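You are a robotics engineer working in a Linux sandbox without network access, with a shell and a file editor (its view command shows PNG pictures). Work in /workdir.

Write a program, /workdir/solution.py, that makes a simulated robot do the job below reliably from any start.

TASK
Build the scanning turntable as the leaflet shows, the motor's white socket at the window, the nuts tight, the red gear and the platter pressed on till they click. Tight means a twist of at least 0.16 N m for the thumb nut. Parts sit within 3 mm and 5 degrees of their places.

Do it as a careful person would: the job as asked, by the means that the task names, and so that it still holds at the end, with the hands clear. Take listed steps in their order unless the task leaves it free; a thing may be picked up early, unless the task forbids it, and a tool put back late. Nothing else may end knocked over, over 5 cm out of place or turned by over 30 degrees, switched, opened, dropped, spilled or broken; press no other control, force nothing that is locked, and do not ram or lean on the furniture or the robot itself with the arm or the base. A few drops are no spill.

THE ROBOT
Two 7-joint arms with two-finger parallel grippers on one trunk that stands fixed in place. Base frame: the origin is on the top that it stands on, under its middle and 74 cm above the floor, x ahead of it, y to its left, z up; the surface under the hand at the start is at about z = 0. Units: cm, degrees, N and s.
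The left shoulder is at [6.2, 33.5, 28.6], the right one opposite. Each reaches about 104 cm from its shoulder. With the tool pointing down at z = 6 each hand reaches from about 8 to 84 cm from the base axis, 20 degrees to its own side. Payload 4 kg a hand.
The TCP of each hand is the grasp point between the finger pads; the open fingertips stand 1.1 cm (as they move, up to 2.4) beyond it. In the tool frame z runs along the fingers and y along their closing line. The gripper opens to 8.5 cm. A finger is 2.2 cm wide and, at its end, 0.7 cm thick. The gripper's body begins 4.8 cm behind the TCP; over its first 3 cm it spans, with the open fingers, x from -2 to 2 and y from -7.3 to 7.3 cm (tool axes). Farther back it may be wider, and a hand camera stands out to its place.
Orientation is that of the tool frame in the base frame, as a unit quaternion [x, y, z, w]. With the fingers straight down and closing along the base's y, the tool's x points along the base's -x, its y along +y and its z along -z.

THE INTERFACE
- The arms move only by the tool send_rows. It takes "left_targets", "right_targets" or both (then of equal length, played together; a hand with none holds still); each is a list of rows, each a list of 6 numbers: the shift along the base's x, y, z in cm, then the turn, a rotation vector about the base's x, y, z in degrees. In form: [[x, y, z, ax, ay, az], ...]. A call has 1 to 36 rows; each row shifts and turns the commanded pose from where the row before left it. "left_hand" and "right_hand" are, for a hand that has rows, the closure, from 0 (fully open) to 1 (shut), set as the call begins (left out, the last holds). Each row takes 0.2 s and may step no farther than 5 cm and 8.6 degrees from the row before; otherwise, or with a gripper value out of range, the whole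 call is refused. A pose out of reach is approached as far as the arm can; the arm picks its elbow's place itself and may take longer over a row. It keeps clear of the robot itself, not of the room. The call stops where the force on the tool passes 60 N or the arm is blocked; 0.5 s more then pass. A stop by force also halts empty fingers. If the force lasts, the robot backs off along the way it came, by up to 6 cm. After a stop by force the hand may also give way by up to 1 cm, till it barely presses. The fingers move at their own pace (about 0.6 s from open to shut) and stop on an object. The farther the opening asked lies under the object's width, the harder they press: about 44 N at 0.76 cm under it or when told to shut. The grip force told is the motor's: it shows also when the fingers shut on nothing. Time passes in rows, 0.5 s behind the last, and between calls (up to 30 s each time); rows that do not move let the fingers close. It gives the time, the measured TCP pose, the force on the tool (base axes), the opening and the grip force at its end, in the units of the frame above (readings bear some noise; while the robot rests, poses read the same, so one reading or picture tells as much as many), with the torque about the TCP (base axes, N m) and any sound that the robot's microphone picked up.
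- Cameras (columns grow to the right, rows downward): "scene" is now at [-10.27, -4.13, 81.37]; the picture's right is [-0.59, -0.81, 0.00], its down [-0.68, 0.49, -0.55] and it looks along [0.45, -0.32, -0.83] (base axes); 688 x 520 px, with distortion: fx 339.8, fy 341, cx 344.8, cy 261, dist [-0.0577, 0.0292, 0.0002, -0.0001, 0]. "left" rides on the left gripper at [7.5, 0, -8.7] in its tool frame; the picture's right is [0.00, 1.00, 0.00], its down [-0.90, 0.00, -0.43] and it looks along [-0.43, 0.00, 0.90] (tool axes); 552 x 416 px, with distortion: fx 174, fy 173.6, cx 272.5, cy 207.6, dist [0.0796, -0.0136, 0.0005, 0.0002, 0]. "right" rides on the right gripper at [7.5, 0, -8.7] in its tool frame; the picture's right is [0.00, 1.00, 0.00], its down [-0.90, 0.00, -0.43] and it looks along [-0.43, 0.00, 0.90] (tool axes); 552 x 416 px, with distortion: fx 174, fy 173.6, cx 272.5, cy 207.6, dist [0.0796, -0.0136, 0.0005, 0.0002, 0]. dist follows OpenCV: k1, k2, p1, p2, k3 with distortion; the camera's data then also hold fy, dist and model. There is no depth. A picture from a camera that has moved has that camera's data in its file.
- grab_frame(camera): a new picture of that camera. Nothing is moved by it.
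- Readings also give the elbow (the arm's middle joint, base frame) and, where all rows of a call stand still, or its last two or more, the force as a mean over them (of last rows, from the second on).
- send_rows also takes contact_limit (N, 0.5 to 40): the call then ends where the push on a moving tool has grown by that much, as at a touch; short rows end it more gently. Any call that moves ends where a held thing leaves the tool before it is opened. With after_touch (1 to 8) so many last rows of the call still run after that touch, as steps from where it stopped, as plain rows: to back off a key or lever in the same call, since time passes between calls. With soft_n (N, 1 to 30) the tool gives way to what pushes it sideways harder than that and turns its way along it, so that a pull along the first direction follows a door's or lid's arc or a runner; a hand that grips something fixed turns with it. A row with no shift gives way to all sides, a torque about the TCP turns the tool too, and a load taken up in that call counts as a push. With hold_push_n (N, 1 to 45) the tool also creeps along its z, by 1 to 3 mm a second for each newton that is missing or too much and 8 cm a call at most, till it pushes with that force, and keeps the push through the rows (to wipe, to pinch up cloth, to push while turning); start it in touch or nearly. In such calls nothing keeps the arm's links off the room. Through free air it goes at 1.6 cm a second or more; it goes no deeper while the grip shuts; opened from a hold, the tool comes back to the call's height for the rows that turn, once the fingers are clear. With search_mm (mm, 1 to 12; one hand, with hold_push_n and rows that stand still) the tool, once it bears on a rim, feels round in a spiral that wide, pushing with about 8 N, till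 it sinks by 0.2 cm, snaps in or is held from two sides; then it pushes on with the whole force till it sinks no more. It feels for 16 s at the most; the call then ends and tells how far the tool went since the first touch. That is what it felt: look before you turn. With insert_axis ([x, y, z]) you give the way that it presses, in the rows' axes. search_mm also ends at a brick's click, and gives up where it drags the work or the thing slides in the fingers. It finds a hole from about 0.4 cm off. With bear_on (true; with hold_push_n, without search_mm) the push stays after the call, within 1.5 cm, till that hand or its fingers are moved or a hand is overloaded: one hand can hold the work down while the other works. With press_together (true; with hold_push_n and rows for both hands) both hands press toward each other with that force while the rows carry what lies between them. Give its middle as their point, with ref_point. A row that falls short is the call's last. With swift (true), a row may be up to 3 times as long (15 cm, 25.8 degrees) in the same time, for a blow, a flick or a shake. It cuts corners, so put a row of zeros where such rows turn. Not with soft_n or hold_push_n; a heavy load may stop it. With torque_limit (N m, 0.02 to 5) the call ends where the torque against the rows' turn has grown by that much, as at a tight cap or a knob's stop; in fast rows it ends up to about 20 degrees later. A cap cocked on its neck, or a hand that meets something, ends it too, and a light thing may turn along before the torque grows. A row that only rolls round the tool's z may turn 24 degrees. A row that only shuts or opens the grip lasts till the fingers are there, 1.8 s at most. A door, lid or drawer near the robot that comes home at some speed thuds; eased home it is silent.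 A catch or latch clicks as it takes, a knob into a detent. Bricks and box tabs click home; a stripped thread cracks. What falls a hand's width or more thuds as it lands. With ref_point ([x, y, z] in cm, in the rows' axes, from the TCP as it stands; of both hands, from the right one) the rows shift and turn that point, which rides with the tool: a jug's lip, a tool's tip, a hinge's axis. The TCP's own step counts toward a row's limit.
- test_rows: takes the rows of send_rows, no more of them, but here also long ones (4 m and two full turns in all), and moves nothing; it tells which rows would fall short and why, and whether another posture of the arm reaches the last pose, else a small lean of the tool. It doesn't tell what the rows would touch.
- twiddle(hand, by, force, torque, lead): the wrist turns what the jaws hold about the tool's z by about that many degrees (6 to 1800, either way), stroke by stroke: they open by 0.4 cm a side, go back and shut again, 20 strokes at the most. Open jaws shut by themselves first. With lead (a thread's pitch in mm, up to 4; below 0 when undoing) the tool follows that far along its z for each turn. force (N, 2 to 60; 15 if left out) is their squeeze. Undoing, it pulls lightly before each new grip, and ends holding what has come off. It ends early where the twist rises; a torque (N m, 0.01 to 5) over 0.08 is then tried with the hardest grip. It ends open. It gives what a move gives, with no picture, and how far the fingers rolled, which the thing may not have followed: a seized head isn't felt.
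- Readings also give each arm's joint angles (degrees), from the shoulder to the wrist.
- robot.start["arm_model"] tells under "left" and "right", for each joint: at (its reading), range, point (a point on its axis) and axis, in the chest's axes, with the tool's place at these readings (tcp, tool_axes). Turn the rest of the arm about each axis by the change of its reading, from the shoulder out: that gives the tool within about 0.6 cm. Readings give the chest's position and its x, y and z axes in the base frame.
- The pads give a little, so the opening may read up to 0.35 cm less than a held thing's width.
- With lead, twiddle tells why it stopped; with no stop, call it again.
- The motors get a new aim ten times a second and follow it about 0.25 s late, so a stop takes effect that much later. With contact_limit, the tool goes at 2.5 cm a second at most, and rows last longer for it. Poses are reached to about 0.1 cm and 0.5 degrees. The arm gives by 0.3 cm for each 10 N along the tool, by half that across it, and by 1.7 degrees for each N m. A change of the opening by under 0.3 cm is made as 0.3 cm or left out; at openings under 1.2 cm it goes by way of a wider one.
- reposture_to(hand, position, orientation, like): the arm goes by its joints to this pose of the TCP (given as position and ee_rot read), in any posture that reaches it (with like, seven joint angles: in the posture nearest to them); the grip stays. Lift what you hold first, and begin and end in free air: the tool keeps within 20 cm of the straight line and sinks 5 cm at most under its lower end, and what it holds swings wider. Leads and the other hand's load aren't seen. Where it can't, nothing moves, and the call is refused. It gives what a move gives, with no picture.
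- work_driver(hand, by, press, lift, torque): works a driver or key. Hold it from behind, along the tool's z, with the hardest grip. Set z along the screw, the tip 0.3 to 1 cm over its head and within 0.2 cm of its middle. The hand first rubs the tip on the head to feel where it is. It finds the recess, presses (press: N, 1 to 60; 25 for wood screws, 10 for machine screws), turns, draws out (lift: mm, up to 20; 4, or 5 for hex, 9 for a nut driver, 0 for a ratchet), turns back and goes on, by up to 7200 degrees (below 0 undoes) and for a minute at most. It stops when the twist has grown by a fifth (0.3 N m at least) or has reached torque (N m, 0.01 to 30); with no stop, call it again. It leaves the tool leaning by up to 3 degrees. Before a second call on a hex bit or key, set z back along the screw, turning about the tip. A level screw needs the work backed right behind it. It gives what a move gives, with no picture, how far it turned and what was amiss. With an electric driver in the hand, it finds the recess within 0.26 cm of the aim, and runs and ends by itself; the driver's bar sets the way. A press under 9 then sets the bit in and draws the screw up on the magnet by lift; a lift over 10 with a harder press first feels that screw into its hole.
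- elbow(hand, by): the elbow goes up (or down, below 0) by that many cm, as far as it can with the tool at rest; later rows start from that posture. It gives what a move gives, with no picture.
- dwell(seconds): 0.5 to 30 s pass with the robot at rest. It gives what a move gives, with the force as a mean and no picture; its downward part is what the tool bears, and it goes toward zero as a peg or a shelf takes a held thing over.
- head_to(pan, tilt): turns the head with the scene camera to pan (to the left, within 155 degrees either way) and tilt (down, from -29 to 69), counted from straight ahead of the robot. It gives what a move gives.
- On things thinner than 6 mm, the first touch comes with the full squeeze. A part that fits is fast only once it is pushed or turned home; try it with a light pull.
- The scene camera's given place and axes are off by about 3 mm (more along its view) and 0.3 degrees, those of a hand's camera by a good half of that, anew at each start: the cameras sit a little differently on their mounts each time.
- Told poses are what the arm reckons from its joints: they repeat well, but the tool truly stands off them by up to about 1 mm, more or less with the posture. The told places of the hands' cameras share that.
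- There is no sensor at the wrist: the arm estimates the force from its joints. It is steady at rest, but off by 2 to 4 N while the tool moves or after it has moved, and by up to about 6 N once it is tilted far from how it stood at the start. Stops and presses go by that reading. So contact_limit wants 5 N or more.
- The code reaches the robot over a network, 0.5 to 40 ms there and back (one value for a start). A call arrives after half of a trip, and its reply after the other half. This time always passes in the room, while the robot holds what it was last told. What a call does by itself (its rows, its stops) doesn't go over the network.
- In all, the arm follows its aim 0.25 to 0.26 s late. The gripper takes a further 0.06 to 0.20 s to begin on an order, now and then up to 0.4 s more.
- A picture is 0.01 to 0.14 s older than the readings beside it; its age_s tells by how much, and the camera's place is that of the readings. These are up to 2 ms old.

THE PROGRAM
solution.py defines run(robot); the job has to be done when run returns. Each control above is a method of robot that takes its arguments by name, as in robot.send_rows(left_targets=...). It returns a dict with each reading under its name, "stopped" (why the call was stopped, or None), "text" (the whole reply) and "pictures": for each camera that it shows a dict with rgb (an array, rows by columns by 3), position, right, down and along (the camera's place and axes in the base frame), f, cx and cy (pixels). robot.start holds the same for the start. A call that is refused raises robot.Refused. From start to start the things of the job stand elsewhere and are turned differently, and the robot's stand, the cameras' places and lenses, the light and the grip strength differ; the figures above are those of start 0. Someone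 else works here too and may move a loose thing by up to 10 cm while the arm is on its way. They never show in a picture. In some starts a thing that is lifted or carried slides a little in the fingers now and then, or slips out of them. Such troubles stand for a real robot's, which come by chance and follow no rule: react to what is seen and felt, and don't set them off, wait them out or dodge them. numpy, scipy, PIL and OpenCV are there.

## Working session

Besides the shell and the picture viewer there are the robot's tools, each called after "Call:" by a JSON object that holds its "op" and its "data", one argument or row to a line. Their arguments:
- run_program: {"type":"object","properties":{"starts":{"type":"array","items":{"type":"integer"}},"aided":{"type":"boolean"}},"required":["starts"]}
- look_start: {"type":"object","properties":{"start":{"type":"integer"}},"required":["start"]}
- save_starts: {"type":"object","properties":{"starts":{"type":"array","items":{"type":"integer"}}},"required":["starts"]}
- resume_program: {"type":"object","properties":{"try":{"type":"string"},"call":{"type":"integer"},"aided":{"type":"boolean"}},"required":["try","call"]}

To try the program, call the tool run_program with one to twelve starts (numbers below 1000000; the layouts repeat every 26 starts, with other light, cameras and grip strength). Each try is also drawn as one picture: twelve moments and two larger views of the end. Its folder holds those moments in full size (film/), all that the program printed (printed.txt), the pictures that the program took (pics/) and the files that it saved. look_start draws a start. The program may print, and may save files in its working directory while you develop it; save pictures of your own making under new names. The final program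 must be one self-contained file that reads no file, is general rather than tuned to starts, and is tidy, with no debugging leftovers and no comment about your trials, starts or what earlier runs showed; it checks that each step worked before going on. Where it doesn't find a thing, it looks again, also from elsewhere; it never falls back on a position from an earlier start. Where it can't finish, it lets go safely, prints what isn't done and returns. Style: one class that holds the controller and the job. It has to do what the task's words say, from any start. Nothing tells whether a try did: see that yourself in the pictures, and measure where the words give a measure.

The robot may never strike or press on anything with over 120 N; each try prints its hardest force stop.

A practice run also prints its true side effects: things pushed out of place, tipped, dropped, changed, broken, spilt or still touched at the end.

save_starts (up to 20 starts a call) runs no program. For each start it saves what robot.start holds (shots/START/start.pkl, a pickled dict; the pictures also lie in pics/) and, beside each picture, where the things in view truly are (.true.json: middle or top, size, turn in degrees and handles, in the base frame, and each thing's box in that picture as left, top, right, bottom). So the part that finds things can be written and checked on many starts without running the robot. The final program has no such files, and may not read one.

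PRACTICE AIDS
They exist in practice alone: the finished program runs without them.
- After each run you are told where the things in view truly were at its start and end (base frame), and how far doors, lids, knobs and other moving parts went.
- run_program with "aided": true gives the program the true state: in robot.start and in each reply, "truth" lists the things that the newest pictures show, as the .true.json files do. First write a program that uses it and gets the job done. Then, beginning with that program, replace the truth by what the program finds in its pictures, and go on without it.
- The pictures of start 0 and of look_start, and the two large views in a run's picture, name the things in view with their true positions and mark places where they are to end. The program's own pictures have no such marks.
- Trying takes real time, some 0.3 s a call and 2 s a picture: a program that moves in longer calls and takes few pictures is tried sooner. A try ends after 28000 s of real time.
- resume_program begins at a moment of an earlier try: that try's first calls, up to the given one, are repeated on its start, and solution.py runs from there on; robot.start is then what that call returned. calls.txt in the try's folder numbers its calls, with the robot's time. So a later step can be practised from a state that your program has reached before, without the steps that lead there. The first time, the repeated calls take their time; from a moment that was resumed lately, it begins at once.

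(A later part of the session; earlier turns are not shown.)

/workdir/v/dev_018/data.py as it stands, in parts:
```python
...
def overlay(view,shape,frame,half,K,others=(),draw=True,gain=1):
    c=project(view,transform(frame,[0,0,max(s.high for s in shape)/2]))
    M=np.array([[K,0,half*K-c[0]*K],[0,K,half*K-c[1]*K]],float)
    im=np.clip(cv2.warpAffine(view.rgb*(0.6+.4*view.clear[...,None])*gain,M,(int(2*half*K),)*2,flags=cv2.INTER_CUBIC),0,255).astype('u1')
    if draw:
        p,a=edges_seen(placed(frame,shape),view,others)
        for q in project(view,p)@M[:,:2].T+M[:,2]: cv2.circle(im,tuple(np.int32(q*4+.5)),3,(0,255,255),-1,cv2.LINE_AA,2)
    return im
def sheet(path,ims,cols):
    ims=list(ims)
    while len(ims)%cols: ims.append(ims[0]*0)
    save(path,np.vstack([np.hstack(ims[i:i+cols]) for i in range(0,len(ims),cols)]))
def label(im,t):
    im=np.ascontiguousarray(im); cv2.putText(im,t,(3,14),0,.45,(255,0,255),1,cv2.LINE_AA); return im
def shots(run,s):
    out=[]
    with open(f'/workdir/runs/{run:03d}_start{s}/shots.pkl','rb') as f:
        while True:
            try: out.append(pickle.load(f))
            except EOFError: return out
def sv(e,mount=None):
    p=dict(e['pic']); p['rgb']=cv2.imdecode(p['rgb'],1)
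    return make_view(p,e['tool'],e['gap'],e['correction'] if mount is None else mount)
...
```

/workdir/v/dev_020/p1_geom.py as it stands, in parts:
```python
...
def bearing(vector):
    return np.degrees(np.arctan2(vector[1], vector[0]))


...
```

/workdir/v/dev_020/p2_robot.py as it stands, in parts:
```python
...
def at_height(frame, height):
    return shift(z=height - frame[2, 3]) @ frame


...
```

Call:
{"op": "run_program", "data": {
  "starts": [133,134,137,139,140,143,145,147,150,152,153,155],
  "aided": true
}}

```text
start 133: the program ran to its end; ended at 1499 s after 800 calls; force stops 0; side effects: none; picture: runs/022_start133/film.png
truly, at the start (base frame, cm): turntable base middle [45.3, -17.7, 5.6], turned -2.0 degrees; turntable motor middle [32.8, -29.3, 4.3], turned 88.0 degrees; nylon spacer middle [57.5, -30.0, 2.1], turned -2.0 degrees; planet bearing middle [62.8, -30.1, 2.4], turned -2.0 degrees; planet gear middle [79.0, -27.3, 1.5], turned -69.0 degrees; nylon spacer middle [57.6, -25.2, 2.1], turned -2.0 degrees; planet bearing middle [62.9, -25.3, 2.4], turned -2.0 degrees; planet gear middle [69.6, -24.5, 1.8], turned 159.0 degrees; nylon spacer middle [57.7, -20.4, 2.1], turned -2.0 degrees; planet bearing middle [63.0, -20.5, 2.4], turned -2.0 degrees; planet gear middle [77.7, -9.8, 1.8], turned -99.0 degrees; ring gear middle [21.0, -27.9, 2.3], turned 4.0 degrees; gear bridge middle [60.5, -11.9, 1.9], turned -2.0 degrees; sun gear middle [33.4, -22.8, 2.6], turned -2.0 degrees; thumb nut middle [39.0, -30.5, 1.9], turned -2.0 degrees; thumb nut middle [45.0, -34.9, 1.2], turned -2.0 degrees
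truly, at the end (base frame, cm): turntable base middle [45.3, -17.8, 5.6], turned -3.0 degrees; turntable motor middle [45.3, -18.1, 5.5], turned -2.0 degrees; nylon spacer middle [48.4, -19.8, 6.2], turned -19.0 degrees; planet bearing middle [48.4, -19.8, 7.0], turned -19.0 degrees; planet gear middle [48.4, -19.8, 7.3], turned 55.0 degrees; nylon spacer middle [41.9, -19.6, 6.2], turned -3.0 degrees; planet bearing middle [41.9, -19.5, 7.1], turned -4.0 degrees; planet gear middle [45.4, -14.1, 7.3], turned 56.0 degrees; nylon spacer middle [45.4, -14.1, 6.2], turned -109.0 degrees; planet bearing middle [45.5, -14.1, 7.0], turned -109.0 degrees; planet gear middle [41.9, -19.5, 7.4], turned -84.0 degrees; ring gear middle [45.3, -17.8, 7.7], turned -40.0 degrees; gear bridge middle [45.3, -16.9, 8.1], turned -3.0 degrees; sun gear middle [45.3, -17.8, 7.8], turned 1.0 degrees; thumb nut middle [45.4, -14.1, 9.5], turned -74.0 degrees; thumb nut middle [48.4, -19.8, 9.5], turned -63.0 degrees
The turntable is built.

start 134: the program ran to its end; ended at 856 s after 599 calls; force stops 0; side effects: none; picture: runs/022_start134/film.png
truly, at the start (base frame, cm): turntable base middle [45.0, -17.1, 5.6], turned 0.0 degrees; turntable motor middle [35.1, -36.3, 3.1], turned 142.0 degrees; nylon spacer middle [57.5, -29.1, 2.1], turned 0.0 degrees; planet bearing middle [62.8, -29.1, 2.4], turned 0.0 degrees; planet gear middle [74.1, -31.6, 1.8], turned 71.0 degrees; nylon spacer middle [57.5, -24.3, 2.1], turned 0.0 degrees; planet bearing middle [62.8, -24.3, 2.4], turned 0.0 degrees; planet gear middle [72.4, -20.7, 1.8], turned -80.0 degrees; nylon spacer middle [57.5, -19.5, 2.1], turned 0.0 degrees; planet bearing middle [62.8, -19.5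, 2.4], turned 0.0 degrees; planet gear middle [73.3, -13.9, 1.8], turned 0.0 degrees; ring gear middle [19.3, -25.9, 2.3], turned 0.0 degrees; gear bridge middle [60.0, -11.0, 1.9], turned 0.0 degrees; sun gear middle [31.9, -27.4, 2.6], turned 150.0 degrees; thumb nut middle [39.0, -30.1, 1.9], turned 0.0 degrees; thumb nut middle [44.2, -32.4, 1.9], turned -99.0 degrees
truly, at the end (base frame, cm): turntable base middle [45.0, -17.1, 5.6], turned 0.0 degrees; turntable motor middle [45.1, -17.3, 5.5], turned 0.0 degrees; nylon spacer middle [48.2, -19.0, 6.2], turned 122.0 degrees; planet bearing middle [41.8, -19.0, 7.0], turned 0.0 degrees; planet gear middle [74.1, -31.6, 1.8], turned 71.0 degrees; nylon spacer middle [41.8, -19.0, 6.2], turned 3.0 degrees; planet bearing middle [45.1, -13.3, 7.0], turned -105.0 degrees; planet gear middle [72.4, -20.7, 1.8], turned -80.0 degrees; nylon spacer middle [45.0, -13.3, 6.2], turned -92.0 degrees; planet bearing middle [45.2, -14.4, 4.6], turned -166.0 degrees; planet gear middle [73.3, -13.9, 1.8], turned 0.0 degrees; ring gear middle [19.3, -25.9, 2.3], turned 0.0 degrees; gear bridge middle [60.0, -11.0, 1.9], turned 0.0 degrees; sun gear middle [45.1, -17.1, 7.8], turned 150.0 degrees; thumb nut middle [39.0, -30.1, 1.9], turned 0.0 degrees; thumb nut middle [44.2, -32.4, 1.9], turned -99.0 degrees
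bearing: the bearing is not on its seat
bearing: the bearing is no longer where it was seen
bearing: no bearing is to be seen
bearing: no bearing is to be seen
bearing: the bearing is no longer where it was seen
bearing: the bearing is no longer where it was seen
bearing: the bearing is no longer where it was seen
bearing: the bearing is no longer where it was seen
Stopped: the bearing could not be mounted. Not mounted: bearing, planet, planet, planet, ring, bridge, nut, nut, nut, platter.

start 137: the program ran to its end; ended at 1441 s after 783 calls; force stops 0; side effects: none; picture: runs/022_start137/film.png
truly, at the start (base frame, cm): turntable base middle [45.1, -16.5, 5.6], turned -1.0 degrees; turntable motor middle [34.4, -35.1, 3.1], turned 11.0 degrees; nylon spacer middle [57.4, -28.7, 2.1], turned -1.0 degrees; planet bearing middle [62.7, -28.8, 2.4], turned -1.0 degrees; planet gear middle [72.5, -34.0, 1.4], turned -47.0 degrees; nylon spacer middle [57.4, -23.9, 2.1], turned -1.0 degrees; planet bearing middle [62.7, -24.0, 2.4], turned -1.0 degrees; planet gear middle [75.2, -20.4, 1.8], turned -169.0 degrees; nylon spacer middle [57.5, -19.1, 2.1], turned -1.0 degrees; planet bearing middle [62.8, -19.2, 2.4], turned -1.0 degrees; planet gear middle [78.5, -10.7, 1.7], turned -35.0 degrees; ring gear middle [19.2, -24.9, 2.3], turned -1.0 degrees; gear bridge middle [62.3, -9.1, 1.9], turned -138.0 degrees; sun gear middle [33.2, -21.8, 2.6], turned -1.0 degrees; thumb nut middle [38.8, -29.4, 1.9], turned -1.0 degrees; thumb nut middle [43.5, -29.0, 1.9], turned -87.0 degrees
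truly, at the end (base frame, cm): turntable base middle [45.0, -16.5, 5.6], turned -1.0 degrees; turntable motor middle [45.0, -16.8, 5.5], turned 0.0 degrees; nylon spacer middle [48.2, -18.4, 6.2], turned 122.0 degrees; planet bearing middle [48.2, -18.4, 7.0], turned 148.0 degrees; planet gear middle [41.7, -18.4, 7.3], turned -82.0 degrees; nylon spacer middle [41.7, -18.4, 6.2], turned 5.0 degrees; planet bearing middle [41.7, -18.3, 7.0], turned -1.0 degrees; nylon spacer middle [45.0, -12.8, 6.2], turned -107.0 degrees; planet bearing middle [45.1, -12.8, 7.0], turned -107.0 degrees; planet gear middle [48.2, -18.5, 7.3], turned 98.0 degrees; ring gear middle [45.0, -16.6, 7.7], turned -76.0 degrees; gear bridge middle [45.8, -17.1, 8.0], turned -121.0 degrees; sun gear middle [45.0, -16.6, 7.8], turned 0.0 degrees; thumb nut middle [48.2, -18.4, 9.5], turned 107.0 degrees; thumb nut middle [41.7, -18.4, 9.5], turned -98.0 degrees; thumb nut middle [45.0, -12.8, 9.5], turned -121.0 degrees
sun: the sun had to feel its way, and wants a look before it is fastened
The turntable is built.

start 139: the program ran to its end; ended at 909 s after 619 calls; force stops 0; side effects: none; picture: runs/022_start139/film.png
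truly, at the start (base frame, cm): turntable base middle [45.0, -17.1, 5.6], turned 0.0 degrees; turntable motor middle [32.8, -29.1, 4.3], turned 90.0 degrees; nylon spacer middle [57.5, -29.1, 2.1], turned 0.0 degrees; planet bearing middle [62.8, -29.1, 2.4], turned 0.0 degrees; planet gear middle [77.4, -25.4, 1.8], turned 78.0 degrees; nylon spacer middle [57.5, -24.3, 2.1], turned 0.0 degrees; planet bearing middle [62.8, -24.3, 2.4], turned 0.0 degrees; planet gear middle [76.4, -15.5, 1.8], turned 88.0 degrees; nylon spacer middle [57.5, -19.5, 2.1], turned 0.0 degrees; planet bearing middle [62.8, -19.5, 2.4], turned 0.0 degrees; planet gear middle [68.8, -6.3, 1.8], turned 161.0 degrees; ring gear middle [19.3, -25.9, 2.3], turned 0.0 degrees; gear bridge middle [60.0, -11.0, 1.9], turned 0.0 degrees; sun gear middle [33.2, -22.6, 2.6], turned 0.0 degrees; thumb nut middle [37.0, -35.1, 0.7], turned -177.0 degrees; thumb nut middle [41.0, -28.2, 1.9], turned 65.0 degrees
truly, at the end (base frame, cm): turntable base middle [44.6, -16.8, 5.6], turned -10.0 degrees; turntable motor middle [44.6, -17.1, 5.5], turned -10.0 degrees; nylon spacer middle [47.5, -19.2, 6.2], turned 128.0 degrees; planet bearing middle [39.6, -16.3, 2.8], turned 140.0 degrees; planet gear middle [77.4, -25.4, 1.8], turned 78.0 degrees; nylon spacer middle [41.1, -18.1, 6.2], turned -31.0 degrees; planet bearing middle [45.3, -13.1, 7.0], turned -114.0 degrees; planet gear middle [76.4, -15.5, 1.8], turned 88.0 degrees; nylon spacer middle [45.3, -13.1, 6.2], turned -167.0 degrees; planet bearing middle [40.4, -14.2, 2.8], turned 7.0 degrees; planet gear middle [68.8, -6.3, 1.8], turned 161.0 degrees; ring gear middle [19.3, -25.9, 2.3], turned 0.0 degrees; gear bridge middle [60.0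, -11.0, 1.9], turned 0.0 degrees; sun gear middle [44.6, -16.8, 7.8], turned -9.0 degrees; thumb nut middle [37.0, -35.1, 0.7], turned -177.0 degrees; thumb nut middle [41.0, -28.2, 1.9], turned 65.0 degrees
bearing: the bearing is not seen at its place
bearing: the bearing is not on its seat
bearing: the bearing is no longer where it was seen
bearing: the bearing is no longer where it was seen
bearing: the bearing is no longer where it was seen
bearing: the bearing lies where the hand can't take it
bearing: the bearing lies where the hand can't take it
bearing: the bearing is no longer where it was seen
Stopped: the bearing could not be mounted. Not mounted: bearing, bearing, planet, planet, planet, ring, bridge, nut, nut, nut, platter.

start 140: the program ran to its end; ended at 1681 s after 961 calls; force stops 0; side effects: none; picture: runs/022_start140/film.png
truly, at the start (base frame, cm): turntable base middle [45.4, -13.1, 5.6], turned 9.0 degrees; turntable motor middle [34.5, -29.1, 4.3], turned -166.0 degrees; nylon spacer middle [57.5, -29.1, 2.1], turned 0.0 degrees; planet bearing middle [62.8, -29.1, 2.4], turned 0.0 degrees; planet gear middle [71.9, -31.9, 1.8], turned 88.0 degrees; nylon spacer middle [57.5, -24.3, 2.1], turned 0.0 degrees; planet bearing middle [62.8, -24.3, 2.4], turned 0.0 degrees; planet gear middle [77.6, -22.1, 1.8], turned -141.0 degrees; nylon spacer middle [57.5, -19.5, 2.1], turned 0.0 degrees; planet bearing middle [62.8, -19.5, 2.4], turned 0.0 degrees; planet gear middle [77.8, -11.7, 1.8], turned -1.0 degrees; ring gear middle [19.3, -25.9, 2.3], turned 0.0 degrees; gear bridge middle [60.0, -11.0, 1.9], turned 0.0 degrees; sun gear middle [33.2, -22.6, 2.6], turned 0.0 degrees; thumb nut middle [37.8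, -35.7, 0.7], turned -131.0 degrees; thumb nut middle [45.0, -30.1, 1.9], turned 0.0 degrees
truly, at the end (base frame, cm): turntable base middle [45.3, -13.1, 5.6], turned 9.0 degrees; turntable motor middle [45.4, -13.4, 5.5], turned 9.0 degrees; nylon spacer middle [48.8, -14.4, 6.2], turned -21.0 degrees; planet bearing middle [48.8, -14.4, 7.0], turned -21.0 degrees; planet gear middle [42.4, -15.4, 7.3], turned 117.0 degrees; nylon spacer middle [42.4, -15.4, 6.2], turned 9.0 degrees; planet bearing middle [42.4, -15.4, 7.0], turned 9.0 degrees; planet gear middle [48.7, -14.4, 7.3], turned -1.0 degrees; nylon spacer middle [44.7, -9.4, 6.2], turned -97.0 degrees; planet bearing middle [44.7, -9.4, 7.0], turned -97.0 degrees; ring gear middle [45.2, -13.1, 7.7], turned 35.0 degrees; gear bridge middle [45.1, -12.2, 8.0], turned 9.0 degrees; sun gear middle [45.3, -13.1, 7.8], turned -6.0 degrees; thumb nut middle [48.8, -14.4, 9.5], turned 2.0 degrees; thumb nut middle [42.4, -15.4, 9.5], turned 29.0 degrees; thumb nut middle [44.7, -9.4, 9.5], turned 106.0 degrees
ring: the ring is not seen at its place
ring: the ring is not seen at its place
ring: the ring is not seen at its place
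ring: the ring is not seen at its place
ring: the ring is not seen at its place
nut: the nut is no longer where it was seen
The turntable is built.

start 143: the program ran to its end; ended at 1486 s after 802 calls; force stops 0; side effects: none; picture: runs/022_start143/film.png
truly, at the start (base frame, cm): turntable base middle [45.0, -17.1, 5.6], turned 0.0 degrees; turntable motor middle [32.8, -29.1, 4.3], turned 90.0 degrees; nylon spacer middle [57.5, -29.1, 2.1], turned 0.0 degrees; planet bearing middle [62.8, -29.1, 2.4], turned 0.0 degrees; planet gear middle [74.1, -33.0, 1.8], turned 164.0 degrees; nylon spacer middle [57.5, -24.3, 2.1], turned 0.0 degrees; planet bearing middle [62.8, -24.3, 2.4], turned 0.0 degrees; planet gear middle [70.0, -20.9, 1.8], turned 0.0 degrees; nylon spacer middle [57.5, -19.5, 2.1], turned 0.0 degrees; planet bearing middle [62.8, -19.5, 2.4], turned 0.0 degrees; planet gear middle [77.6, -14.8, 1.8], turned -19.0 degrees; ring gear middle [19.3, -25.9, 2.3], turned 0.0 degrees; gear bridge middle [64.5, -10.4, 1.9], turned -129.0 degrees; sun gear middle [33.2, -22.6, 2.6], turned 0.0 degrees; thumb nut middle [39.0, -28.5, 1.9], turned -29.0 degrees; thumb nut middle [45.0, -30.1, 1.9], turned 0.0 degrees
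truly, at the end (base frame, cm): turntable base middle [44.7, -17.2, 5.6], turned 0.0 degrees; turntable motor middle [44.8, -17.4, 5.5], turned 0.0 degrees; nylon spacer middle [48.0, -19.1, 6.2], turned 123.0 degrees; planet bearing middle [48.0, -19.1, 7.0], turned -31.0 degrees; planet gear middle [47.9, -19.1, 7.3], turned -62.0 degrees; nylon spacer middle [41.5, -19.1, 6.2], turned -1.0 degrees; planet bearing middle [41.5, -19.1, 7.0], turned -1.0 degrees; planet gear middle [44.7, -13.5, 7.3], turned -102.0 degrees; nylon spacer middle [44.8, -13.4, 6.2], turned -105.0 degrees; planet bearing middle [44.8, -13.4, 7.0], turned -105.0 degrees; planet gear middle [41.5, -19.0, 7.3], turned -22.0 degrees; ring gear middle [44.7, -17.2, 7.7], turned 29.0 degrees; gear bridge middle [45.5, -17.7, 8.0], turned -120.0 degrees; sun gear middle [44.8, -17.2, 7.8], turned 2.0 degrees; thumb nut middle [44.7, -13.5, 9.5], turned -119.0 degrees; thumb nut middle [41.5, -19.1, 9.5], turned -84.0 degrees
sun: the sun had to feel its way, and wants a look before it is fastened
bearing: the bearing had to feel its way, and wants a look before it is fastened
nut: the nut had to feel its way, and wants a look before it is fastened
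The turntable is built.

start 145: the program ran to its end; ended at 1522 s after 834 calls; force stops 0; side effects: none; picture: runs/022_start145/film.png
truly, at the start (base frame, cm): turntable base middle [45.8, -11.8, 5.6], turned -87.0 degrees; turntable motor middle [30.6, -29.7, 4.3], turned 92.0 degrees; nylon spacer middle [57.7, -30.1, 2.1], turned -1.0 degrees; planet bearing middle [63.0, -30.2, 2.4], turned -1.0 degrees; planet gear middle [71.1, -33.9, 1.8], turned -37.0 degrees; nylon spacer middle [57.7, -25.3, 2.1], turned -1.0 degrees; planet bearing middle [63.0, -25.4, 2.4], turned -1.0 degrees; planet gear middle [71.6, -21.9, 1.8], turned 30.0 degrees; nylon spacer middle [57.8, -20.5, 2.1], turned -1.0 degrees; planet bearing middle [63.1, -20.6, 2.4], turned -1.0 degrees; planet gear middle [70.3, -8.3, 1.8], turned 26.0 degrees; ring gear middle [19.5, -26.4, 2.3], turned -1.0 degrees; gear bridge middle [60.4, -12.0, 1.9], turned -1.0 degrees; sun gear middle [33.5, -23.3, 2.6], turned -1.0 degrees; thumb nut middle [34.8, -35.2, 0.7], turned -79.0 degrees; thumb nut middle [40.1, -31.0, 1.9], turned -3.0 degrees
truly, at the end (base frame, cm): turntable base middle [45.5, -12.2, 5.6], turned -84.0 degrees; turntable motor middle [45.2, -12.2, 5.5], turned -84.0 degrees; nylon spacer middle [44.0, -15.6, 6.2], turned 53.0 degrees; planet bearing middle [44.0, -15.6, 7.0], turned 80.0 degrees; planet gear middle [44.0, -15.6, 7.3], turned 15.0 degrees; nylon spacer middle [43.2, -9.2, 6.2], turned -52.0 degrees; planet bearing middle [43.3, -9.2, 7.0], turned -86.0 degrees; planet gear middle [43.3, -9.2, 7.3], turned -23.0 degrees; nylon spacer middle [49.2, -11.8, 6.2], turned -6.0 degrees; planet bearing middle [49.2, -11.8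, 7.0], turned -11.0 degrees; planet gear middle [49.2, -11.8, 7.3], turned -105.0 degrees; ring gear middle [45.5, -12.2, 7.7], turned -54.0 degrees; gear bridge middle [44.9, -11.5, 8.0], turned 36.0 degrees; sun gear middle [45.5, -12.2, 7.8], turned 7.0 degrees; thumb nut middle [43.9, -15.6, 9.5], turned -112.0 degrees; thumb nut middle [49.2, -11.8, 9.5], turned 19.0 degrees
ring: the ring is not seen at its place
The turntable is built.

start 147: the program ran to its end; ended at 1466 s after 785 calls; force stops 0; side effects: none; picture: runs/022_start147/film.png
truly, at the start (base frame, cm): turntable base middle [45.0, -17.1, 5.6], turned 0.0 degrees; turntable motor middle [34.5, -36.2, 3.1], turned -44.0 degrees; nylon spacer middle [57.5, -29.1, 2.1], turned 0.0 degrees; planet bearing middle [62.8, -29.1, 2.4], turned 0.0 degrees; planet gear middle [62.6, -34.2, 1.4], turned -94.0 degrees; nylon spacer middle [57.5, -24.3, 2.1], turned 0.0 degrees; planet bearing middle [62.8, -24.3, 2.4], turned 0.0 degrees; planet gear middle [68.5, -23.1, 1.8], turned 168.0 degrees; nylon spacer middle [57.5, -19.5, 2.1], turned 0.0 degrees; planet bearing middle [62.8, -19.5, 2.4], turned 0.0 degrees; planet gear middle [76.5, -11.0, 1.8], turned -23.0 degrees; ring gear middle [19.3, -25.9, 2.3], turned 0.0 degrees; gear bridge middle [59.3, -8.6, 1.9], turned 90.0 degrees; sun gear middle [33.2, -22.6, 2.6], turned 0.0 degrees; thumb nut middle [39.0, -30.1, 1.9], turned 0.0 degrees; thumb nut middle [43.9, -28.2, 1.9], turned 108.0 degrees
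truly, at the end (base frame, cm): turntable base middle [44.9, -17.6, 5.6], turned 3.0 degrees; turntable motor middle [45.0, -18.0, 5.5], turned 3.0 degrees; nylon spacer middle [48.2, -19.4, 6.2], turned -5.0 degrees; planet bearing middle [48.3, -19.3, 7.0], turned 109.0 degrees; planet gear middle [48.2, -19.3, 7.3], turned 121.0 degrees; nylon spacer middle [41.8, -19.7, 6.2], turned 3.0 degrees; planet bearing middle [41.8, -19.7, 7.0], turned 3.0 degrees; planet gear middle [44.7, -13.9, 7.3], turned 81.0 degrees; nylon spacer middle [44.7, -13.9, 6.2], turned -99.0 degrees; planet bearing middle [44.7, -13.9, 7.0], turned -102.0 degrees; planet gear middle [41.8, -19.7, 7.3], turned -21.0 degrees; ring gear middle [44.9, -17.7, 7.7], turned -118.0 degrees; gear bridge middle [44.1, -18.2, 8.0], turned 123.0 degrees; sun gear middle [45.0, -17.7, 7.8], turned 7.0 degrees; thumb nut middle [41.8, -19.7, 9.5], turned -4.0 degrees; thumb nut middle [44.7, -13.9, 9.5], turned -19.0 degrees
ring: the ring is no longer where it was seen
The turntable is built.

start 150: the program ran to its end; ended at 1457 s after 818 calls; force stops 0; side effects: none; picture: runs/022_start150/film.png
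truly, at the start (base frame, cm): turntable base middle [36.8, -5.6, 5.6], turned 135.0 degrees; turntable motor middle [56.2, 1.7, 3.1], turned 30.0 degrees; nylon spacer middle [36.5, 11.7, 2.1], turned 135.0 degrees; planet bearing middle [32.7, 15.5, 2.4], turned 135.0 degrees; planet gear middle [28.2, 23.4, 1.8], turned -158.0 degrees; nylon spacer middle [33.1, 8.3, 2.1], turned 135.0 degrees; planet bearing middle [29.3, 12.1, 2.4], turned 135.0 degrees; planet gear middle [20.5, 13.2, 1.8], turned -39.0 degrees; nylon spacer middle [29.7, 4.9, 2.1], turned 135.0 degrees; planet bearing middle [26.0, 8.7, 2.4], turned 135.0 degrees; planet gear middle [12.4, 17.6, 1.5], turned -136.0 degrees; ring gear middle [61.2, -17.5, 2.3], turned 135.0 degrees; gear bridge middle [21.9, 0.7, 1.9], turned 135.0 degrees; sun gear middle [53.8, -9.1, 2.6], turned -73.0 degrees; thumb nut middle [50.3, -0.6, 1.9], turned 135.0 degrees; thumb nut middle [43.1, 8.7, 1.9], turned -165.0 degrees
truly, at the end (base frame, cm): turntable base middle [36.8, -5.8, 5.6], turned 135.0 degrees; turntable motor middle [37.0, -5.6, 5.5], turned 136.0 degrees; nylon spacer middle [35.8, -2.2, 6.2], turned 14.0 degrees; planet bearing middle [35.8, -2.2, 7.0], turned 14.0 degrees; planet gear middle [40.4, -6.7, 7.3], turned -67.0 degrees; nylon spacer middle [40.4, -6.8, 6.2], turned -132.0 degrees; planet bearing middle [40.4, -6.8, 7.0], turned -131.0 degrees; planet gear middle [34.1, -8.4, 7.3], turned -66.0 degrees; nylon spacer middle [34.1, -8.5, 6.2], turned 95.0 degrees; planet bearing middle [34.1, -8.4, 7.0], turned 103.0 degrees; ring gear middle [36.7, -5.8, 7.7], turned 135.0 degrees; gear bridge middle [36.5, -4.9, 8.0], turned 15.0 degrees; sun gear middle [36.8, -5.8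, 7.8], turned -73.0 degrees; thumb nut middle [34.1, -8.5, 9.5], turned 142.0 degrees; thumb nut middle [40.4, -6.8, 9.5], turned -69.0 degrees; thumb nut middle [35.8, -2.2, 9.5], turned 172.0 degrees
bridge: the bridge is no longer where it was seen
nut: the nut slipped out of the fingers
The turntable is built.

start 152: the program ran to its end; ended at 1391 s after 781 calls; force stops 0; side effects: none; picture: runs/022_start152/film.png
truly, at the start (base frame, cm): turntable base middle [42.1, 0.0, 5.6], turned 90.0 degrees; turntable motor middle [62.0, -13.7, 3.1], turned 84.0 degrees; nylon spacer middle [54.1, 12.5, 2.1], turned 90.0 degrees; planet bearing middle [54.1, 17.8, 2.4], turned 90.0 degrees; planet gear middle [57.7, 26.2, 1.8], turned -16.0 degrees; nylon spacer middle [49.3, 12.5, 2.1], turned 90.0 degrees; planet bearing middle [49.3, 17.8, 2.4], turned 90.0 degrees; planet gear middle [41.3, 30.4, 1.8], turned 59.0 degrees; nylon spacer middle [44.5, 12.5, 2.1], turned 90.0 degrees; planet bearing middle [44.5, 17.8, 2.4], turned 90.0 degrees; planet gear middle [37.4, 23.1, 1.8], turned 89.0 degrees; ring gear middle [50.9, -25.7, 2.3], turned 90.0 degrees; gear bridge middle [36.0, 15.0, 1.9], turned 90.0 degrees; sun gear middle [47.6, -11.8, 2.6], turned 90.0 degrees; thumb nut middle [53.7, -6.7, 1.9], turned -137.0 degrees; thumb nut middle [54.8, 2.0, 1.9], turned 180.0 degrees
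truly, at the end (base frame, cm): turntable base middle [41.9, 0.0, 5.6], turned 90.0 degrees; turntable motor middle [42.2, 0.0, 5.5], turned 91.0 degrees; nylon spacer middle [43.8, 3.2, 6.2], turned 88.0 degrees; planet bearing middle [43.8, 3.2, 7.1], turned 120.0 degrees; planet gear middle [43.8, -3.2, 7.3], turned 49.0 degrees; nylon spacer middle [43.7, -3.3, 6.2], turned 150.0 degrees; planet bearing middle [43.8, -3.2, 7.0], turned 150.0 degrees; planet gear middle [43.8, 3.2, 7.3], turned 49.0 degrees; nylon spacer middle [38.2, 0.0, 6.2], turned 29.0 degrees; planet bearing middle [38.2, 0.0, 7.0], turned 29.0 degrees; planet gear middle [38.2, 0.0, 7.3], turned 29.0 degrees; ring gear middle [42.0, 0.0, 7.7], turned 105.0 degrees; gear bridge middle [40.9, 0.0, 8.1], turned 90.0 degrees; sun gear middle [41.9, 0.0, 7.8], turned 92.0 degrees; thumb nut middle [43.8, -3.3, 9.5], turned -58.0 degrees; thumb nut middle [38.2, 0.0, 9.5], turned 172.0 degrees
sun: the sun is no longer where it was seen
The turntable is built.

start 153: the program ran to its end; ended at 1422 s after 761 calls; force stops 0; side effects: none; picture: runs/022_start153/film.png
truly, at the start (base frame, cm): turntable base middle [45.0, -17.1, 5.6], turned 0.0 degrees; turntable motor middle [32.7, -37.2, 3.1], turned -39.0 degrees; nylon spacer middle [57.5, -29.1, 2.1], turned 0.0 degrees; planet bearing middle [62.8, -29.1, 2.4], turned 0.0 degrees; planet gear middle [75.4, -32.3, 1.8], turned 77.0 degrees; nylon spacer middle [57.5, -24.3, 2.1], turned 0.0 degrees; planet bearing middle [62.8, -24.3, 2.4], turned 0.0 degrees; planet gear middle [77.4, -16.3, 1.8], turned 49.0 degrees; nylon spacer middle [57.5, -19.5, 2.1], turned 0.0 degrees; planet bearing middle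 [62.8, -19.5, 2.4], turned 0.0 degrees; planet gear middle [70.0, -12.7, 1.8], turned 0.0 degrees; ring gear middle [19.3, -25.9, 2.3], turned 0.0 degrees; gear bridge middle [61.2, -9.5, 1.9], turned 78.0 degrees; sun gear middle [30.2, -23.4, 2.6], turned -96.0 degrees; thumb nut middle [39.0, -30.1, 1.9], turned 0.0 degrees; thumb nut middle [46.1, -32.4, 1.9], turned -108.0 degrees
truly, at the end (base frame, cm): turntable base middle [45.1, -17.3, 5.6], turned 0.0 degrees; turntable motor middle [45.1, -17.6, 5.5], turned 1.0 degrees; nylon spacer middle [48.4, -19.2, 6.2], turned -12.0 degrees; planet bearing middle [48.4, -19.2, 7.1], turned 150.0 degrees; planet gear middle [48.4, -19.2, 7.3], turned -144.0 degrees; nylon spacer middle [41.9, -19.2, 6.2], turned 2.0 degrees; planet bearing middle [41.9, -19.2, 7.0], turned 2.0 degrees; planet gear middle [41.9, -19.2, 7.3], turned 57.0 degrees; nylon spacer middle [45.1, -13.5, 6.2], turned -104.0 degrees; planet bearing middle [45.1, -13.5, 7.0], turned -105.0 degrees; planet gear middle [45.1, -13.6, 7.3], turned -102.0 degrees; ring gear middle [45.1, -17.3, 7.7], turned 36.0 degrees; gear bridge middle [44.3, -17.8, 8.0], turned 120.0 degrees; sun gear middle [45.1, -17.3, 7.8], turned -86.0 degrees; thumb nut middle [41.9, -19.2, 9.5], turned 6.0 degrees; thumb nut middle [48.4, -19.2, 9.5], turned 49.0 degrees
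The turntable is built.

start 155: the program ran to its end; ended at 1519 s after 830 calls; force stops 0; side effects: none; picture: runs/022_start155/film.png
truly, at the start (base frame, cm): turntable base middle [45.0, -17.1, 5.6], turned 0.0 degrees; turntable motor middle [32.8, -29.1, 4.3], turned 90.0 degrees; nylon spacer middle [57.5, -29.1, 2.1], turned 0.0 degrees; planet bearing middle [62.8, -29.1, 2.4], turned 0.0 degrees; planet gear middle [75.2, -32.4, 1.8], turned -112.0 degrees; nylon spacer middle [57.5, -24.3, 2.1], turned 0.0 degrees; planet bearing middle [62.8, -24.3, 2.4], turned 0.0 degrees; planet gear middle [69.8, -22.4, 1.8], turned -4.0 degrees; nylon spacer middle [57.5, -19.5, 2.1], turned 0.0 degrees; planet bearing middle [62.8, -19.5, 2.4], turned 0.0 degrees; planet gear middle [69.5, -10.9, 1.8], turned 146.0 degrees; ring gear middle [19.3, -25.9, 2.3], turned 0.0 degrees; gear bridge middle [59.0, -8.8, 1.9], turned -102.0 degrees; sun gear middle [33.2, -22.6, 2.6], turned 0.0 degrees; thumb nut middle [36.0, -35.9, 0.7], turned -126.0 degrees; thumb nut middle [49.1, -31.8, 1.9], turned 28.0 degrees
truly, at the end (base frame, cm): turntable base middle [44.9, -17.1, 5.6], turned 0.0 degrees; turntable motor middle [45.0, -17.4, 5.5], turned 0.0 degrees; nylon spacer middle [48.2, -19.0, 6.2], turned 119.0 degrees; planet bearing middle [48.2, -19.0, 7.0], turned -16.0 degrees; planet gear middle [48.2, -19.0, 7.3], turned 16.0 degrees; nylon spacer middle [41.7, -18.9, 6.2], turned 4.0 degrees; planet bearing middle [41.7, -18.9, 7.0], turned -1.0 degrees; planet gear middle [41.7, -18.9, 7.3], turned -3.0 degrees; nylon spacer middle [45.0, -13.3, 6.2], turned -105.0 degrees; planet bearing middle [45.0, -13.3,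 7.0], turned -105.0 degrees; planet gear middle [45.0, -13.4, 7.3], turned 37.0 degrees; ring gear middle [44.9, -17.1, 7.7], turned 29.0 degrees; gear bridge middle [45.7, -17.6, 8.0], turned -120.0 degrees; sun gear middle [45.0, -17.1, 7.8], turned 3.0 degrees; thumb nut middle [41.7, -19.0, 9.5], turned -42.0 degrees; thumb nut middle [44.9, -13.3, 9.5], turned -18.0 degrees
motor: the motor slipped out of the fingers
sun: the sun had to feel its way, and wants a look before it is fastened
The turntable is built.
```

```bash
cd /workdir/dev; cd ../runs; for s in 134 139; do echo == $s; awk '/=== bearing/{p=1} p' 022_start$s/notes.txt | grep -E "===|grip|held|lowered|searched|pushed|touch|press|on seat|TROUBLE|EVENT|inspect" | sed 's/ c[0-9]* / /' | cut -c1-190 | head -34; done
```

```text
== 134
298 #55 === bearing post=0 cpu=52.87
307 #58 inspect kind=bearing score=0.92 colour=0.85 frame=[62.70 -19.61 2.00 yaw0.0 tilt0] true=d[0.10 0.11 0.05]tilt0yaw0.0
317 #59 grip kind=bearing gap=2.15 off=[0.01 0.03 0.00]
322 #60 held kind=bearing score=0.94 slid=-0.04 moved=[-0.05 0.06 0.00 -0.00 -0.02 -0.00] true=d[-0.01 0.01 0.23]tilt1yaw-104.0
324 #61 held kind=bearing score=0.88 slid=-0.01 moved=[-0.02 0.04 0.00 0.00 0.01 -0.00] true=d[0.05 -0.08 0.17]tilt0yaw-105.0
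330 #61 lowered kind=bearing foot=8.58 off=[-0.01 -0.02] force=[0.20 -0.80 3.70]
331 #61 pushed foot=8.44 force=[2.00 -0.60 0.00]
342 #62 touch kind=bearing high=-0.46 force=[0.40 0.00 -0.30]
342 #62 TROUBLE what=the bearing is not on its seat
347 #64 on seat kind=bearing score=0.12 colour=0.66 off=[0.05 -0.08 -0.00 -0.08 -0.35 0.00] true=d[0.11 -0.87 -2.45]tilt89yaw-166.0
393 #77 inspect kind=bearing score=0.88 colour=0.86 frame=[62.70 -24.38 2.00 yaw0.0 tilt0] true=d[0.10 0.08 0.05]tilt0yaw0.0
404 #78 grip kind=bearing gap=2.15 off=[-0.01 -0.03 -0.04]
409 #79 held kind=bearing score=0.98 slid=0.27 moved=[-0.04 0.07 0.27 0.00 -0.04 0.00] true=d[0.03 -0.01 -0.03]tilt1yaw-105.0
411 #80 held kind=bearing score=0.95 slid=-0.02 moved=[-0.02 -0.01 0.00 0.00 -0.02 0.00] true=d[0.03 -0.04 0.25]tilt0yaw-105.0
416 #80 lowered kind=bearing foot=8.12 off=[-0.01 0.17] force=[1.60 2.90 0.50]
417 #80 pushed foot=6.41 force=[-4.60 1.00 21.00]
428 #81 touch kind=bearing high=1.03 force=[-0.50 -1.00 1.40]
431 #81 press high=-0.14 clicked=False force=[-5.70 -3.30 21.00]
437 #83 on seat kind=bearing score=0.94 colour=0.89 off=[0.04 0.03 0.14 -0.21 -0.20 0.00] true=d[0.04 0.10 -0.05]tilt0yaw-105.0
437 #83 === bearing post=1 cpu=76.75
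443 #86 inspect kind=bearing score=0.89 colour=0.86 frame=[62.70 -29.21 2.00 yaw0.0 tilt0] true=d[0.10 0.11 0.05]tilt0yaw0.0
453 #87 grip kind=bearing gap=2.15 off=[-0.04 0.01 0.03]
457 #88 held kind=bearing score=1.01 slid=0.02 moved=[0.03 0.05 0.00 -0.00 0.00 0.00] true=d[0.14 0.04 -0.05]tilt0yaw0.0
459 #89 held kind=bearing score=0.91 slid=-0.02 moved=[-0.04 -0.01 0.00 -0.00 0.01 0.00] true=d[0.02 0.06 0.01]tilt0yaw-1.0
463 #89 lowered kind=bearing foot=8.50 off=[-0.03 0.01] force=[1.40 -1.80 -1.20]
464 #89 pushed foot=8.39 force=[0.50 0.00 0.10]
472 #90 touch kind=bearing high=2.74 force=[0.10 -2.60 1.90]
475 #90 press high=2.64 clicked=False force=[-6.00 -4.20 24.90]
477 #90 press high=2.00 clicked=False force=[-8.90 -2.90 30.90]
480 #90 press high=0.21 clicked=False force=[-5.80 -4.30 29.70]
482 #90 press high=-0.18 clicked=False force=[-11.70 -5.60 44.70]
487 #92 on seat kind=bearing score=1.03 colour=0.90 off=[-0.01 0.03 0.26 -0.25 0.45 -0.00] true=d[0.01 0.08 -0.05]tilt0yaw0.0
487 #92 === bearing post=2 cpu=79.53
495 #95 TROUBLE what=the bearing is no longer where it was seen
== 139
312 #55 === bearing post=0 cpu=54.94
321 #58 inspect kind=bearing score=0.81 colour=0.86 frame=[63.00 -19.59 2.00 yaw0.0 tilt0] true=d[-0.20 0.09 0.05]tilt0yaw0.0
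333 #59 grip kind=bearing gap=2.15 off=[-0.10 0.04 0.06]
338 #60 held kind=bearing score=1.07 slid=-0.61 moved=[-0.01 -0.06 -0.61 0.00 0.06 0.00] true=d[-0.06 0.10 0.18]tilt0yaw-126.0
340 #61 held kind=bearing score=1.03 slid=0.17 moved=[0.11 -0.02 0.00 0.00 -0.00 -0.00] true=d[-0.04 0.04 -0.44]tilt0yaw-127.0
346 #61 lowered kind=bearing foot=8.63 off=[0.05 0.06] force=[-1.50 0.20 -1.00]
347 #61 pushed foot=8.50 force=[-1.30 2.30 0.20]
357 #62 touch kind=bearing high=2.87 force=[-2.80 -1.40 -0.30]
360 #62 press high=-0.10 clicked=False force=[-2.40 2.00 9.70]
364 #64 on seat kind=bearing score=0.25 colour=0.84 off=[0.01 0.12 -0.14 0.56 0.04 0.00] true=d[-4.73 -1.17 -4.25]tilt180yaw7.0
364 #64 TROUBLE what=the bearing is not seen at its place
368 #66 on seat kind=bearing score=0.32 colour=0.85 off=[0.06 0.11 -0.14 -0.52 0.78 -0.00] true=d[-4.83 -1.17 -4.25]tilt180yaw7.0
413 #79 inspect kind=bearing score=0.81 colour=0.87 frame=[62.85 -24.26 2.00 yaw0.0 tilt0] true=d[-0.05 -0.04 0.05]tilt0yaw0.0
424 #80 grip kind=bearing gap=2.15 off=[0.01 -0.01 -0.06]
429 #81 held kind=bearing score=0.65 slid=-0.28 moved=[-0.04 0.07 0.00 0.00 -0.01 -0.00] true=d[0.07 0.01 -0.05]tilt1yaw-113.0
431 #82 held kind=bearing score=0.67 slid=-0.28 moved=[-0.01 0.02 0.00 0.00 0.00 0.00] true=d[0.01 -0.04 0.04]tilt0yaw-114.0
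437 #82 lowered kind=bearing foot=8.48 off=[-0.10 0.10] force=[-3.80 1.40 -3.80]
438 #82 pushed foot=6.54 force=[-9.50 -0.40 18.00]
449 #83 touch kind=bearing high=0.99 force=[-3.00 -0.70 1.30]
452 #83 press high=-0.08 clicked=False force=[-10.40 -4.10 26.70]
457 #85 on seat kind=bearing score=1.21 colour=0.90 off=[0.00 -0.07 0.39 -0.68 0.69 -0.00] true=d[0.05 -0.10 -0.05]tilt0yaw-114.0
457 #85 === bearing post=1 cpu=79.39
463 #88 inspect kind=bearing score=0.78 colour=0.84 frame=[63.00 -29.22 2.00 yaw0.0 tilt0] true=d[-0.20 0.12 0.05]tilt0yaw0.0
474 #89 grip kind=bearing gap=2.18 off=[-0.10 -0.10 -0.01]
477 #90 held kind=bearing score=0.72 slid=-0.61 moved=[-0.01 -0.06 -0.61 -0.00 0.00 0.00] true=d[-0.25 -0.08 -0.10]tilt1yaw5.0
480 #91 held kind=bearing score=0.73 slid=0.15 moved=[0.04 -0.06 -0.00 -0.00 0.01 -0.00] true=d[-0.17 -0.12 -0.64]tilt0yaw5.0
485 #91 lowered kind=bearing foot=8.54 off=[-0.02 0.07] force=[-3.20 -0.90 1.90]
487 #91 pushed foot=8.46 force=[-3.20 -0.60 0.10]
495 #92 touch kind=bearing high=-0.36 force=[-2.20 -0.30 0.90]
495 #92 TROUBLE what=the bearing is not on its seat
499 #94 on seat kind=bearing score=0.38 colour=0.82 off=[0.09 0.07 -0.10 -0.63 0.99 0.00] true=d[-1.53 1.69 -4.25]tilt180yaw140.0
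543 #107 TROUBLE what=the bearing is no longer where it was seen
587 #120 TROUBLE what=the bearing is no longer where it was seen
653 #141 TROUBLE what=the bearing is no longer where it was seen
```

```bash
cd /workdir/dev; cat > t25.py <<'EOF'
from t18 import *
ims=[]
for s,idx in ((134,(60,61,62)),(139,(60,61,62)),(139,(90,91,92))):
    A=shots(22,s)
    for i in idx:
        g=A[i]; v=sv(g)
        f=g['tool']@g['held'].frame if g['held'] else at_height(g['base']@g['seat'],9.7)
        ims.append(label(overlay(v,SHAPES['bearing'],f,45,4,draw=g['held'] is not None,gain=1.5),f'{s}#{i}'))
        b=[t for t in g['truth'] if t['name']=='turntable base'][0]
        ts=[t for t in g['truth'] if t['name']=='planet bearing']; t=min(ts,key=lambda t:np.linalg.norm(t['centre']-f[:3,3]))
        print(s,i,'base err',(np.array(b['centre'])-g['base'][:3,3]).round(2)[:2],round(b['yaw']-bearing(g['base'][:3,0]),1),'bearing',t['centre'],t['foot_top_z'],t['tilt'],'tool',g['tool'][:3,3].round(2),'post',(g['base']@g['seat'])[:2,3].round(2))
sheet('o.png',ims,3)
EOF
python t25.py; cd ../runs; grep -h -A3 "lowered kind=bearing" 022_*/notes.txt | grep -E "lowered|pushed|searched" | awk '{printf "%s%s", ($4=="lowered"?"\n":" | "), $4" "$5" "$6" "$7" "$8" "$9" "$10" "$11}' | sed 's/kind=bearing//' | cut -c1-150
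```

```text
134 60 base err [0.08 0.05] 0.2 bearing [44.9, -9.5, 13.8] [13.4, 14.2] 1 tool [44.92 -9.5  15.4 ] post [ 44.93 -13.4 ]
134 61 base err [0.06 0.14] 0.5 bearing [45.1, -13.6, 11.6] [11.3, 12.0] 0 tool [ 45.11 -13.55  13.26] post [ 44.97 -13.49]
134 62 base err [0.07 0.16] 0.5 bearing [45.2, -14.4, 4.6] [3.0, 6.1] 89 tool [ 44.99 -13.53  14.27] post [ 44.96 -13.51]
139 60 base err [0.05 0.02] -2.0 bearing [44.9, -9.7, 13.7] [13.3, 14.0] 0 tool [44.96 -9.9  15.41] post [ 44.74 -13.68]
139 61 base err [-0.02  0.05] 0.0 bearing [44.9, -13.7, 11.0] [10.6, 11.3] 0 tool [ 44.86 -13.83  12.72] post [ 44.95 -13.71]
139 62 base err [-0.12 -0.07] -0.1 bearing [44.9, -13.4, 10.0] [8.7, 11.2] 42 tool [ 44.95 -13.6   14.34] post [ 44.93 -13.59]
139 90 base err [-0.04 -0.1 ] -0.5 bearing [36.8, -17.5, 13.4] [13.1, 13.8] 1 tool [ 37.16 -17.41  15.32] post [ 41.13 -18.01]
139 91 base err [-0.04 -0.09] -0.3 bearing [40.9, -18.1, 10.9] [10.5, 11.2] 0 tool [ 41.19 -18.03  12.75] post [ 41.13 -18.01]
139 92 base err [ 0.08 -0.06] 0.0 bearing [45.3, -13.1, 7.0] [6.7, 7.4] 0 tool [ 40.99 -18.04  14.38] post [ 41.   -18.02]

lowered  foot=8.53 off=[0.01 0.01] force=[0.70 -1.30 0.80] | pushed foot=8.26 force=[-0.70 -1.50 -1.90]   
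lowered  foot=8.53 off=[0.01 0.01] force=[0.30 -0.90 -0.70] | pushed foot=8.32 force=[-1.70 -1.30 -2.00]   
lowered  foot=8.38 off=[0.01 0.03] force=[1.30 -1.80 0.30] | pushed foot=6.26 force=[-3.90 -3.70 13.60]   
lowered  foot=8.58 off=[-0.01 -0.02] force=[0.20 -0.80 3.70] | pushed foot=8.44 force=[2.00 -0.60 0.00]   
lowered  foot=8.12 off=[-0.01 0.17] force=[1.60 2.90 0.50] | pushed foot=6.41 force=[-4.60 1.00 21.00]   
lowered  foot=8.50 off=[-0.03 0.01] force=[1.40 -1.80 -1.20] | pushed foot=8.39 force=[0.50 0.00 0.10]   
lowered  foot=8.54 off=[0.02 0.02] force=[1.40 1.50 -2.60] | pushed foot=8.31 force=[-0.70 1.00 -2.80]   
lowered  foot=8.38 off=[-0.01 -0.02] force=[1.70 -0.20 -2.90] | pushed foot=7.95 force=[-0.40 -0.70 -4.20]   
lowered  foot=8.34 off=[0.04 0.03] force=[0.30 0.60 -0.30] | pushed foot=6.27 force=[-2.80 1.60 14.40]   
lowered  foot=8.63 off=[0.05 0.06] force=[-1.50 0.20 -1.00] | pushed foot=8.50 force=[-1.30 2.30 0.20]   
lowered  foot=8.48 off=[-0.10 0.10] force=[-3.80 1.40 -3.80] | pushed foot=6.54 force=[-9.50 -0.40 18.00]   
lowered  foot=8.54 off=[-0.02 0.07] force=[-3.20 -0.90 1.90] | pushed foot=8.46 force=[-3.20 -0.60 0.10]   
lowered  foot=8.35 off=[-0.03 0.08] force=[-2.10 2.40 -5.00] | pushed foot=8.25 force=[-2.10 1.40 -1.90]   
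lowered  foot=8.22 off=[0.02 0.03] force=[1.00 0.60 -3.10] | pushed foot=6.49 force=[-4.10 -2.20 15.70]   
lowered  foot=8.51 off=[-0.00 -0.02] force=[-1.00 0.70 -2.50] | pushed foot=8.38 force=[-1.00 0.60 -1.40]   
lowered  foot=8.91 off=[0.04 -0.01] force=[-1.10 0.00 0.30] | searched foot=8.49 off=[-0.32 -0.31] text=stopped in row 5
lowered  foot=8.53 off=[0.01 -0.00] force=[1.60 2.50 0.20] | pushed foot=8.20 force=[-2.80 0.20 -5.10]   
lowered  foot=8.46 off=[-0.00 0.03] force=[2.60 1.40 -3.20] | pushed foot=8.34 force=[1.60 1.20 -0.30]   
lowered  foot=8.36 off=[0.06 0.03] force=[1.10 0.70 -3.20] | pushed foot=6.79 force=[-5.70 -4.40 19.10]   
lowered  foot=8.40 off=[0.03 0.06] force=[0.80 -0.70 -4.00] | pushed foot=7.95 force=[-0.40 -2.20 -4.40]   
lowered  foot=8.55 off=[0.05 -0.02] force=[-0.10 -1.20 0.60] | pushed foot=7.94 force=[-0.90 -4.00 -5.80]   
lowered  foot=8.58 off=[0.00 -0.00] force=[1.40 0.10 1.30] | pushed foot=8.21 force=[-0.30 0.60 -4.00]   
lowered  foot=8.44 off=[0.02 0.01] force=[0.00 -0.60 -2.00] | pushed foot=6.35 force=[-4.50 -2.10 15.80]   
lowered  foot=8.40 off=[0.05 -0.03] force=[1.40 -0.30 -2.00] | pushed foot=6.53 force=[-4.50 -2.00 18.80]   
lowered  foot=8.15 off=[-0.05 -0.06] force=[0.10 2.70 -6.80] | pushed foot=6.41 force=[-4.70 -0.80 13.90]   
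lowered  foot=8.19 off=[0.09 -0.20] force=[2.90 1.60 -3.50] | pushed foot=6.99 force=[0.10 -0.40 -7.80]   
lowered  foot=8.38 off=[-0.09 0.04] force=[-2.20 2.20 -6.20] | pushed foot=7.43 force=[-1.60 -0.20 -7.80]   
lowered  foot=8.37 off=[0.01 0.00] force=[2.10 -0.90 -2.70] | pushed foot=7.77 force=[-0.50 -2.70 -4.30]   
lowered  foot=8.50 off=[-0.02 -0.01] force=[0.10 -0.70 -0.60] | pushed foot=8.35 force=[-1.70 -1.40 0.30]   
lowered  foot=8.36 off=[0.01 0.03] force=[1.70 -1.00 -2.70] | pushed foot=6.79 force=[-5.90 -6.10 19.20]   
lowered  foot=8.50 off=[-0.01 0.05] force=[2.30 -0.10 -0.80] | pushed foot=8.28 force=[0.60 0.60 1.10]   
lowered  foot=8.41 off=[-0.09 0.00] force=[2.50 0.00 -2.50] | pushed foot=8.36 force=[-0.40 0.50 -0.20]   
lowered  foot=8.49 off=[0.10 -0.00] force=[1.00 -0.10 -0.50] | pushed foot=8.17 force=[1.30 -1.50 -0.80]   
lowered  foot=8.54 off=[0.02 0.02] force=[2.80 0.80 2.20] | pushed foot=8.33 force=[1.00 2.80 -0.10]   
lowered  foot=8.54 off=[-0.04 0.00] force=[3.30 0.60 1.60] | pushed foot=8.17 force=[-0.70 0.70 -2.70]   
lowered  foot=8.41 off=[0.07 -0.16] force=[1.90 -0.30 -2.20] | pushed foot=8.18 force=[3.60 -1.90 -1.50]   
```

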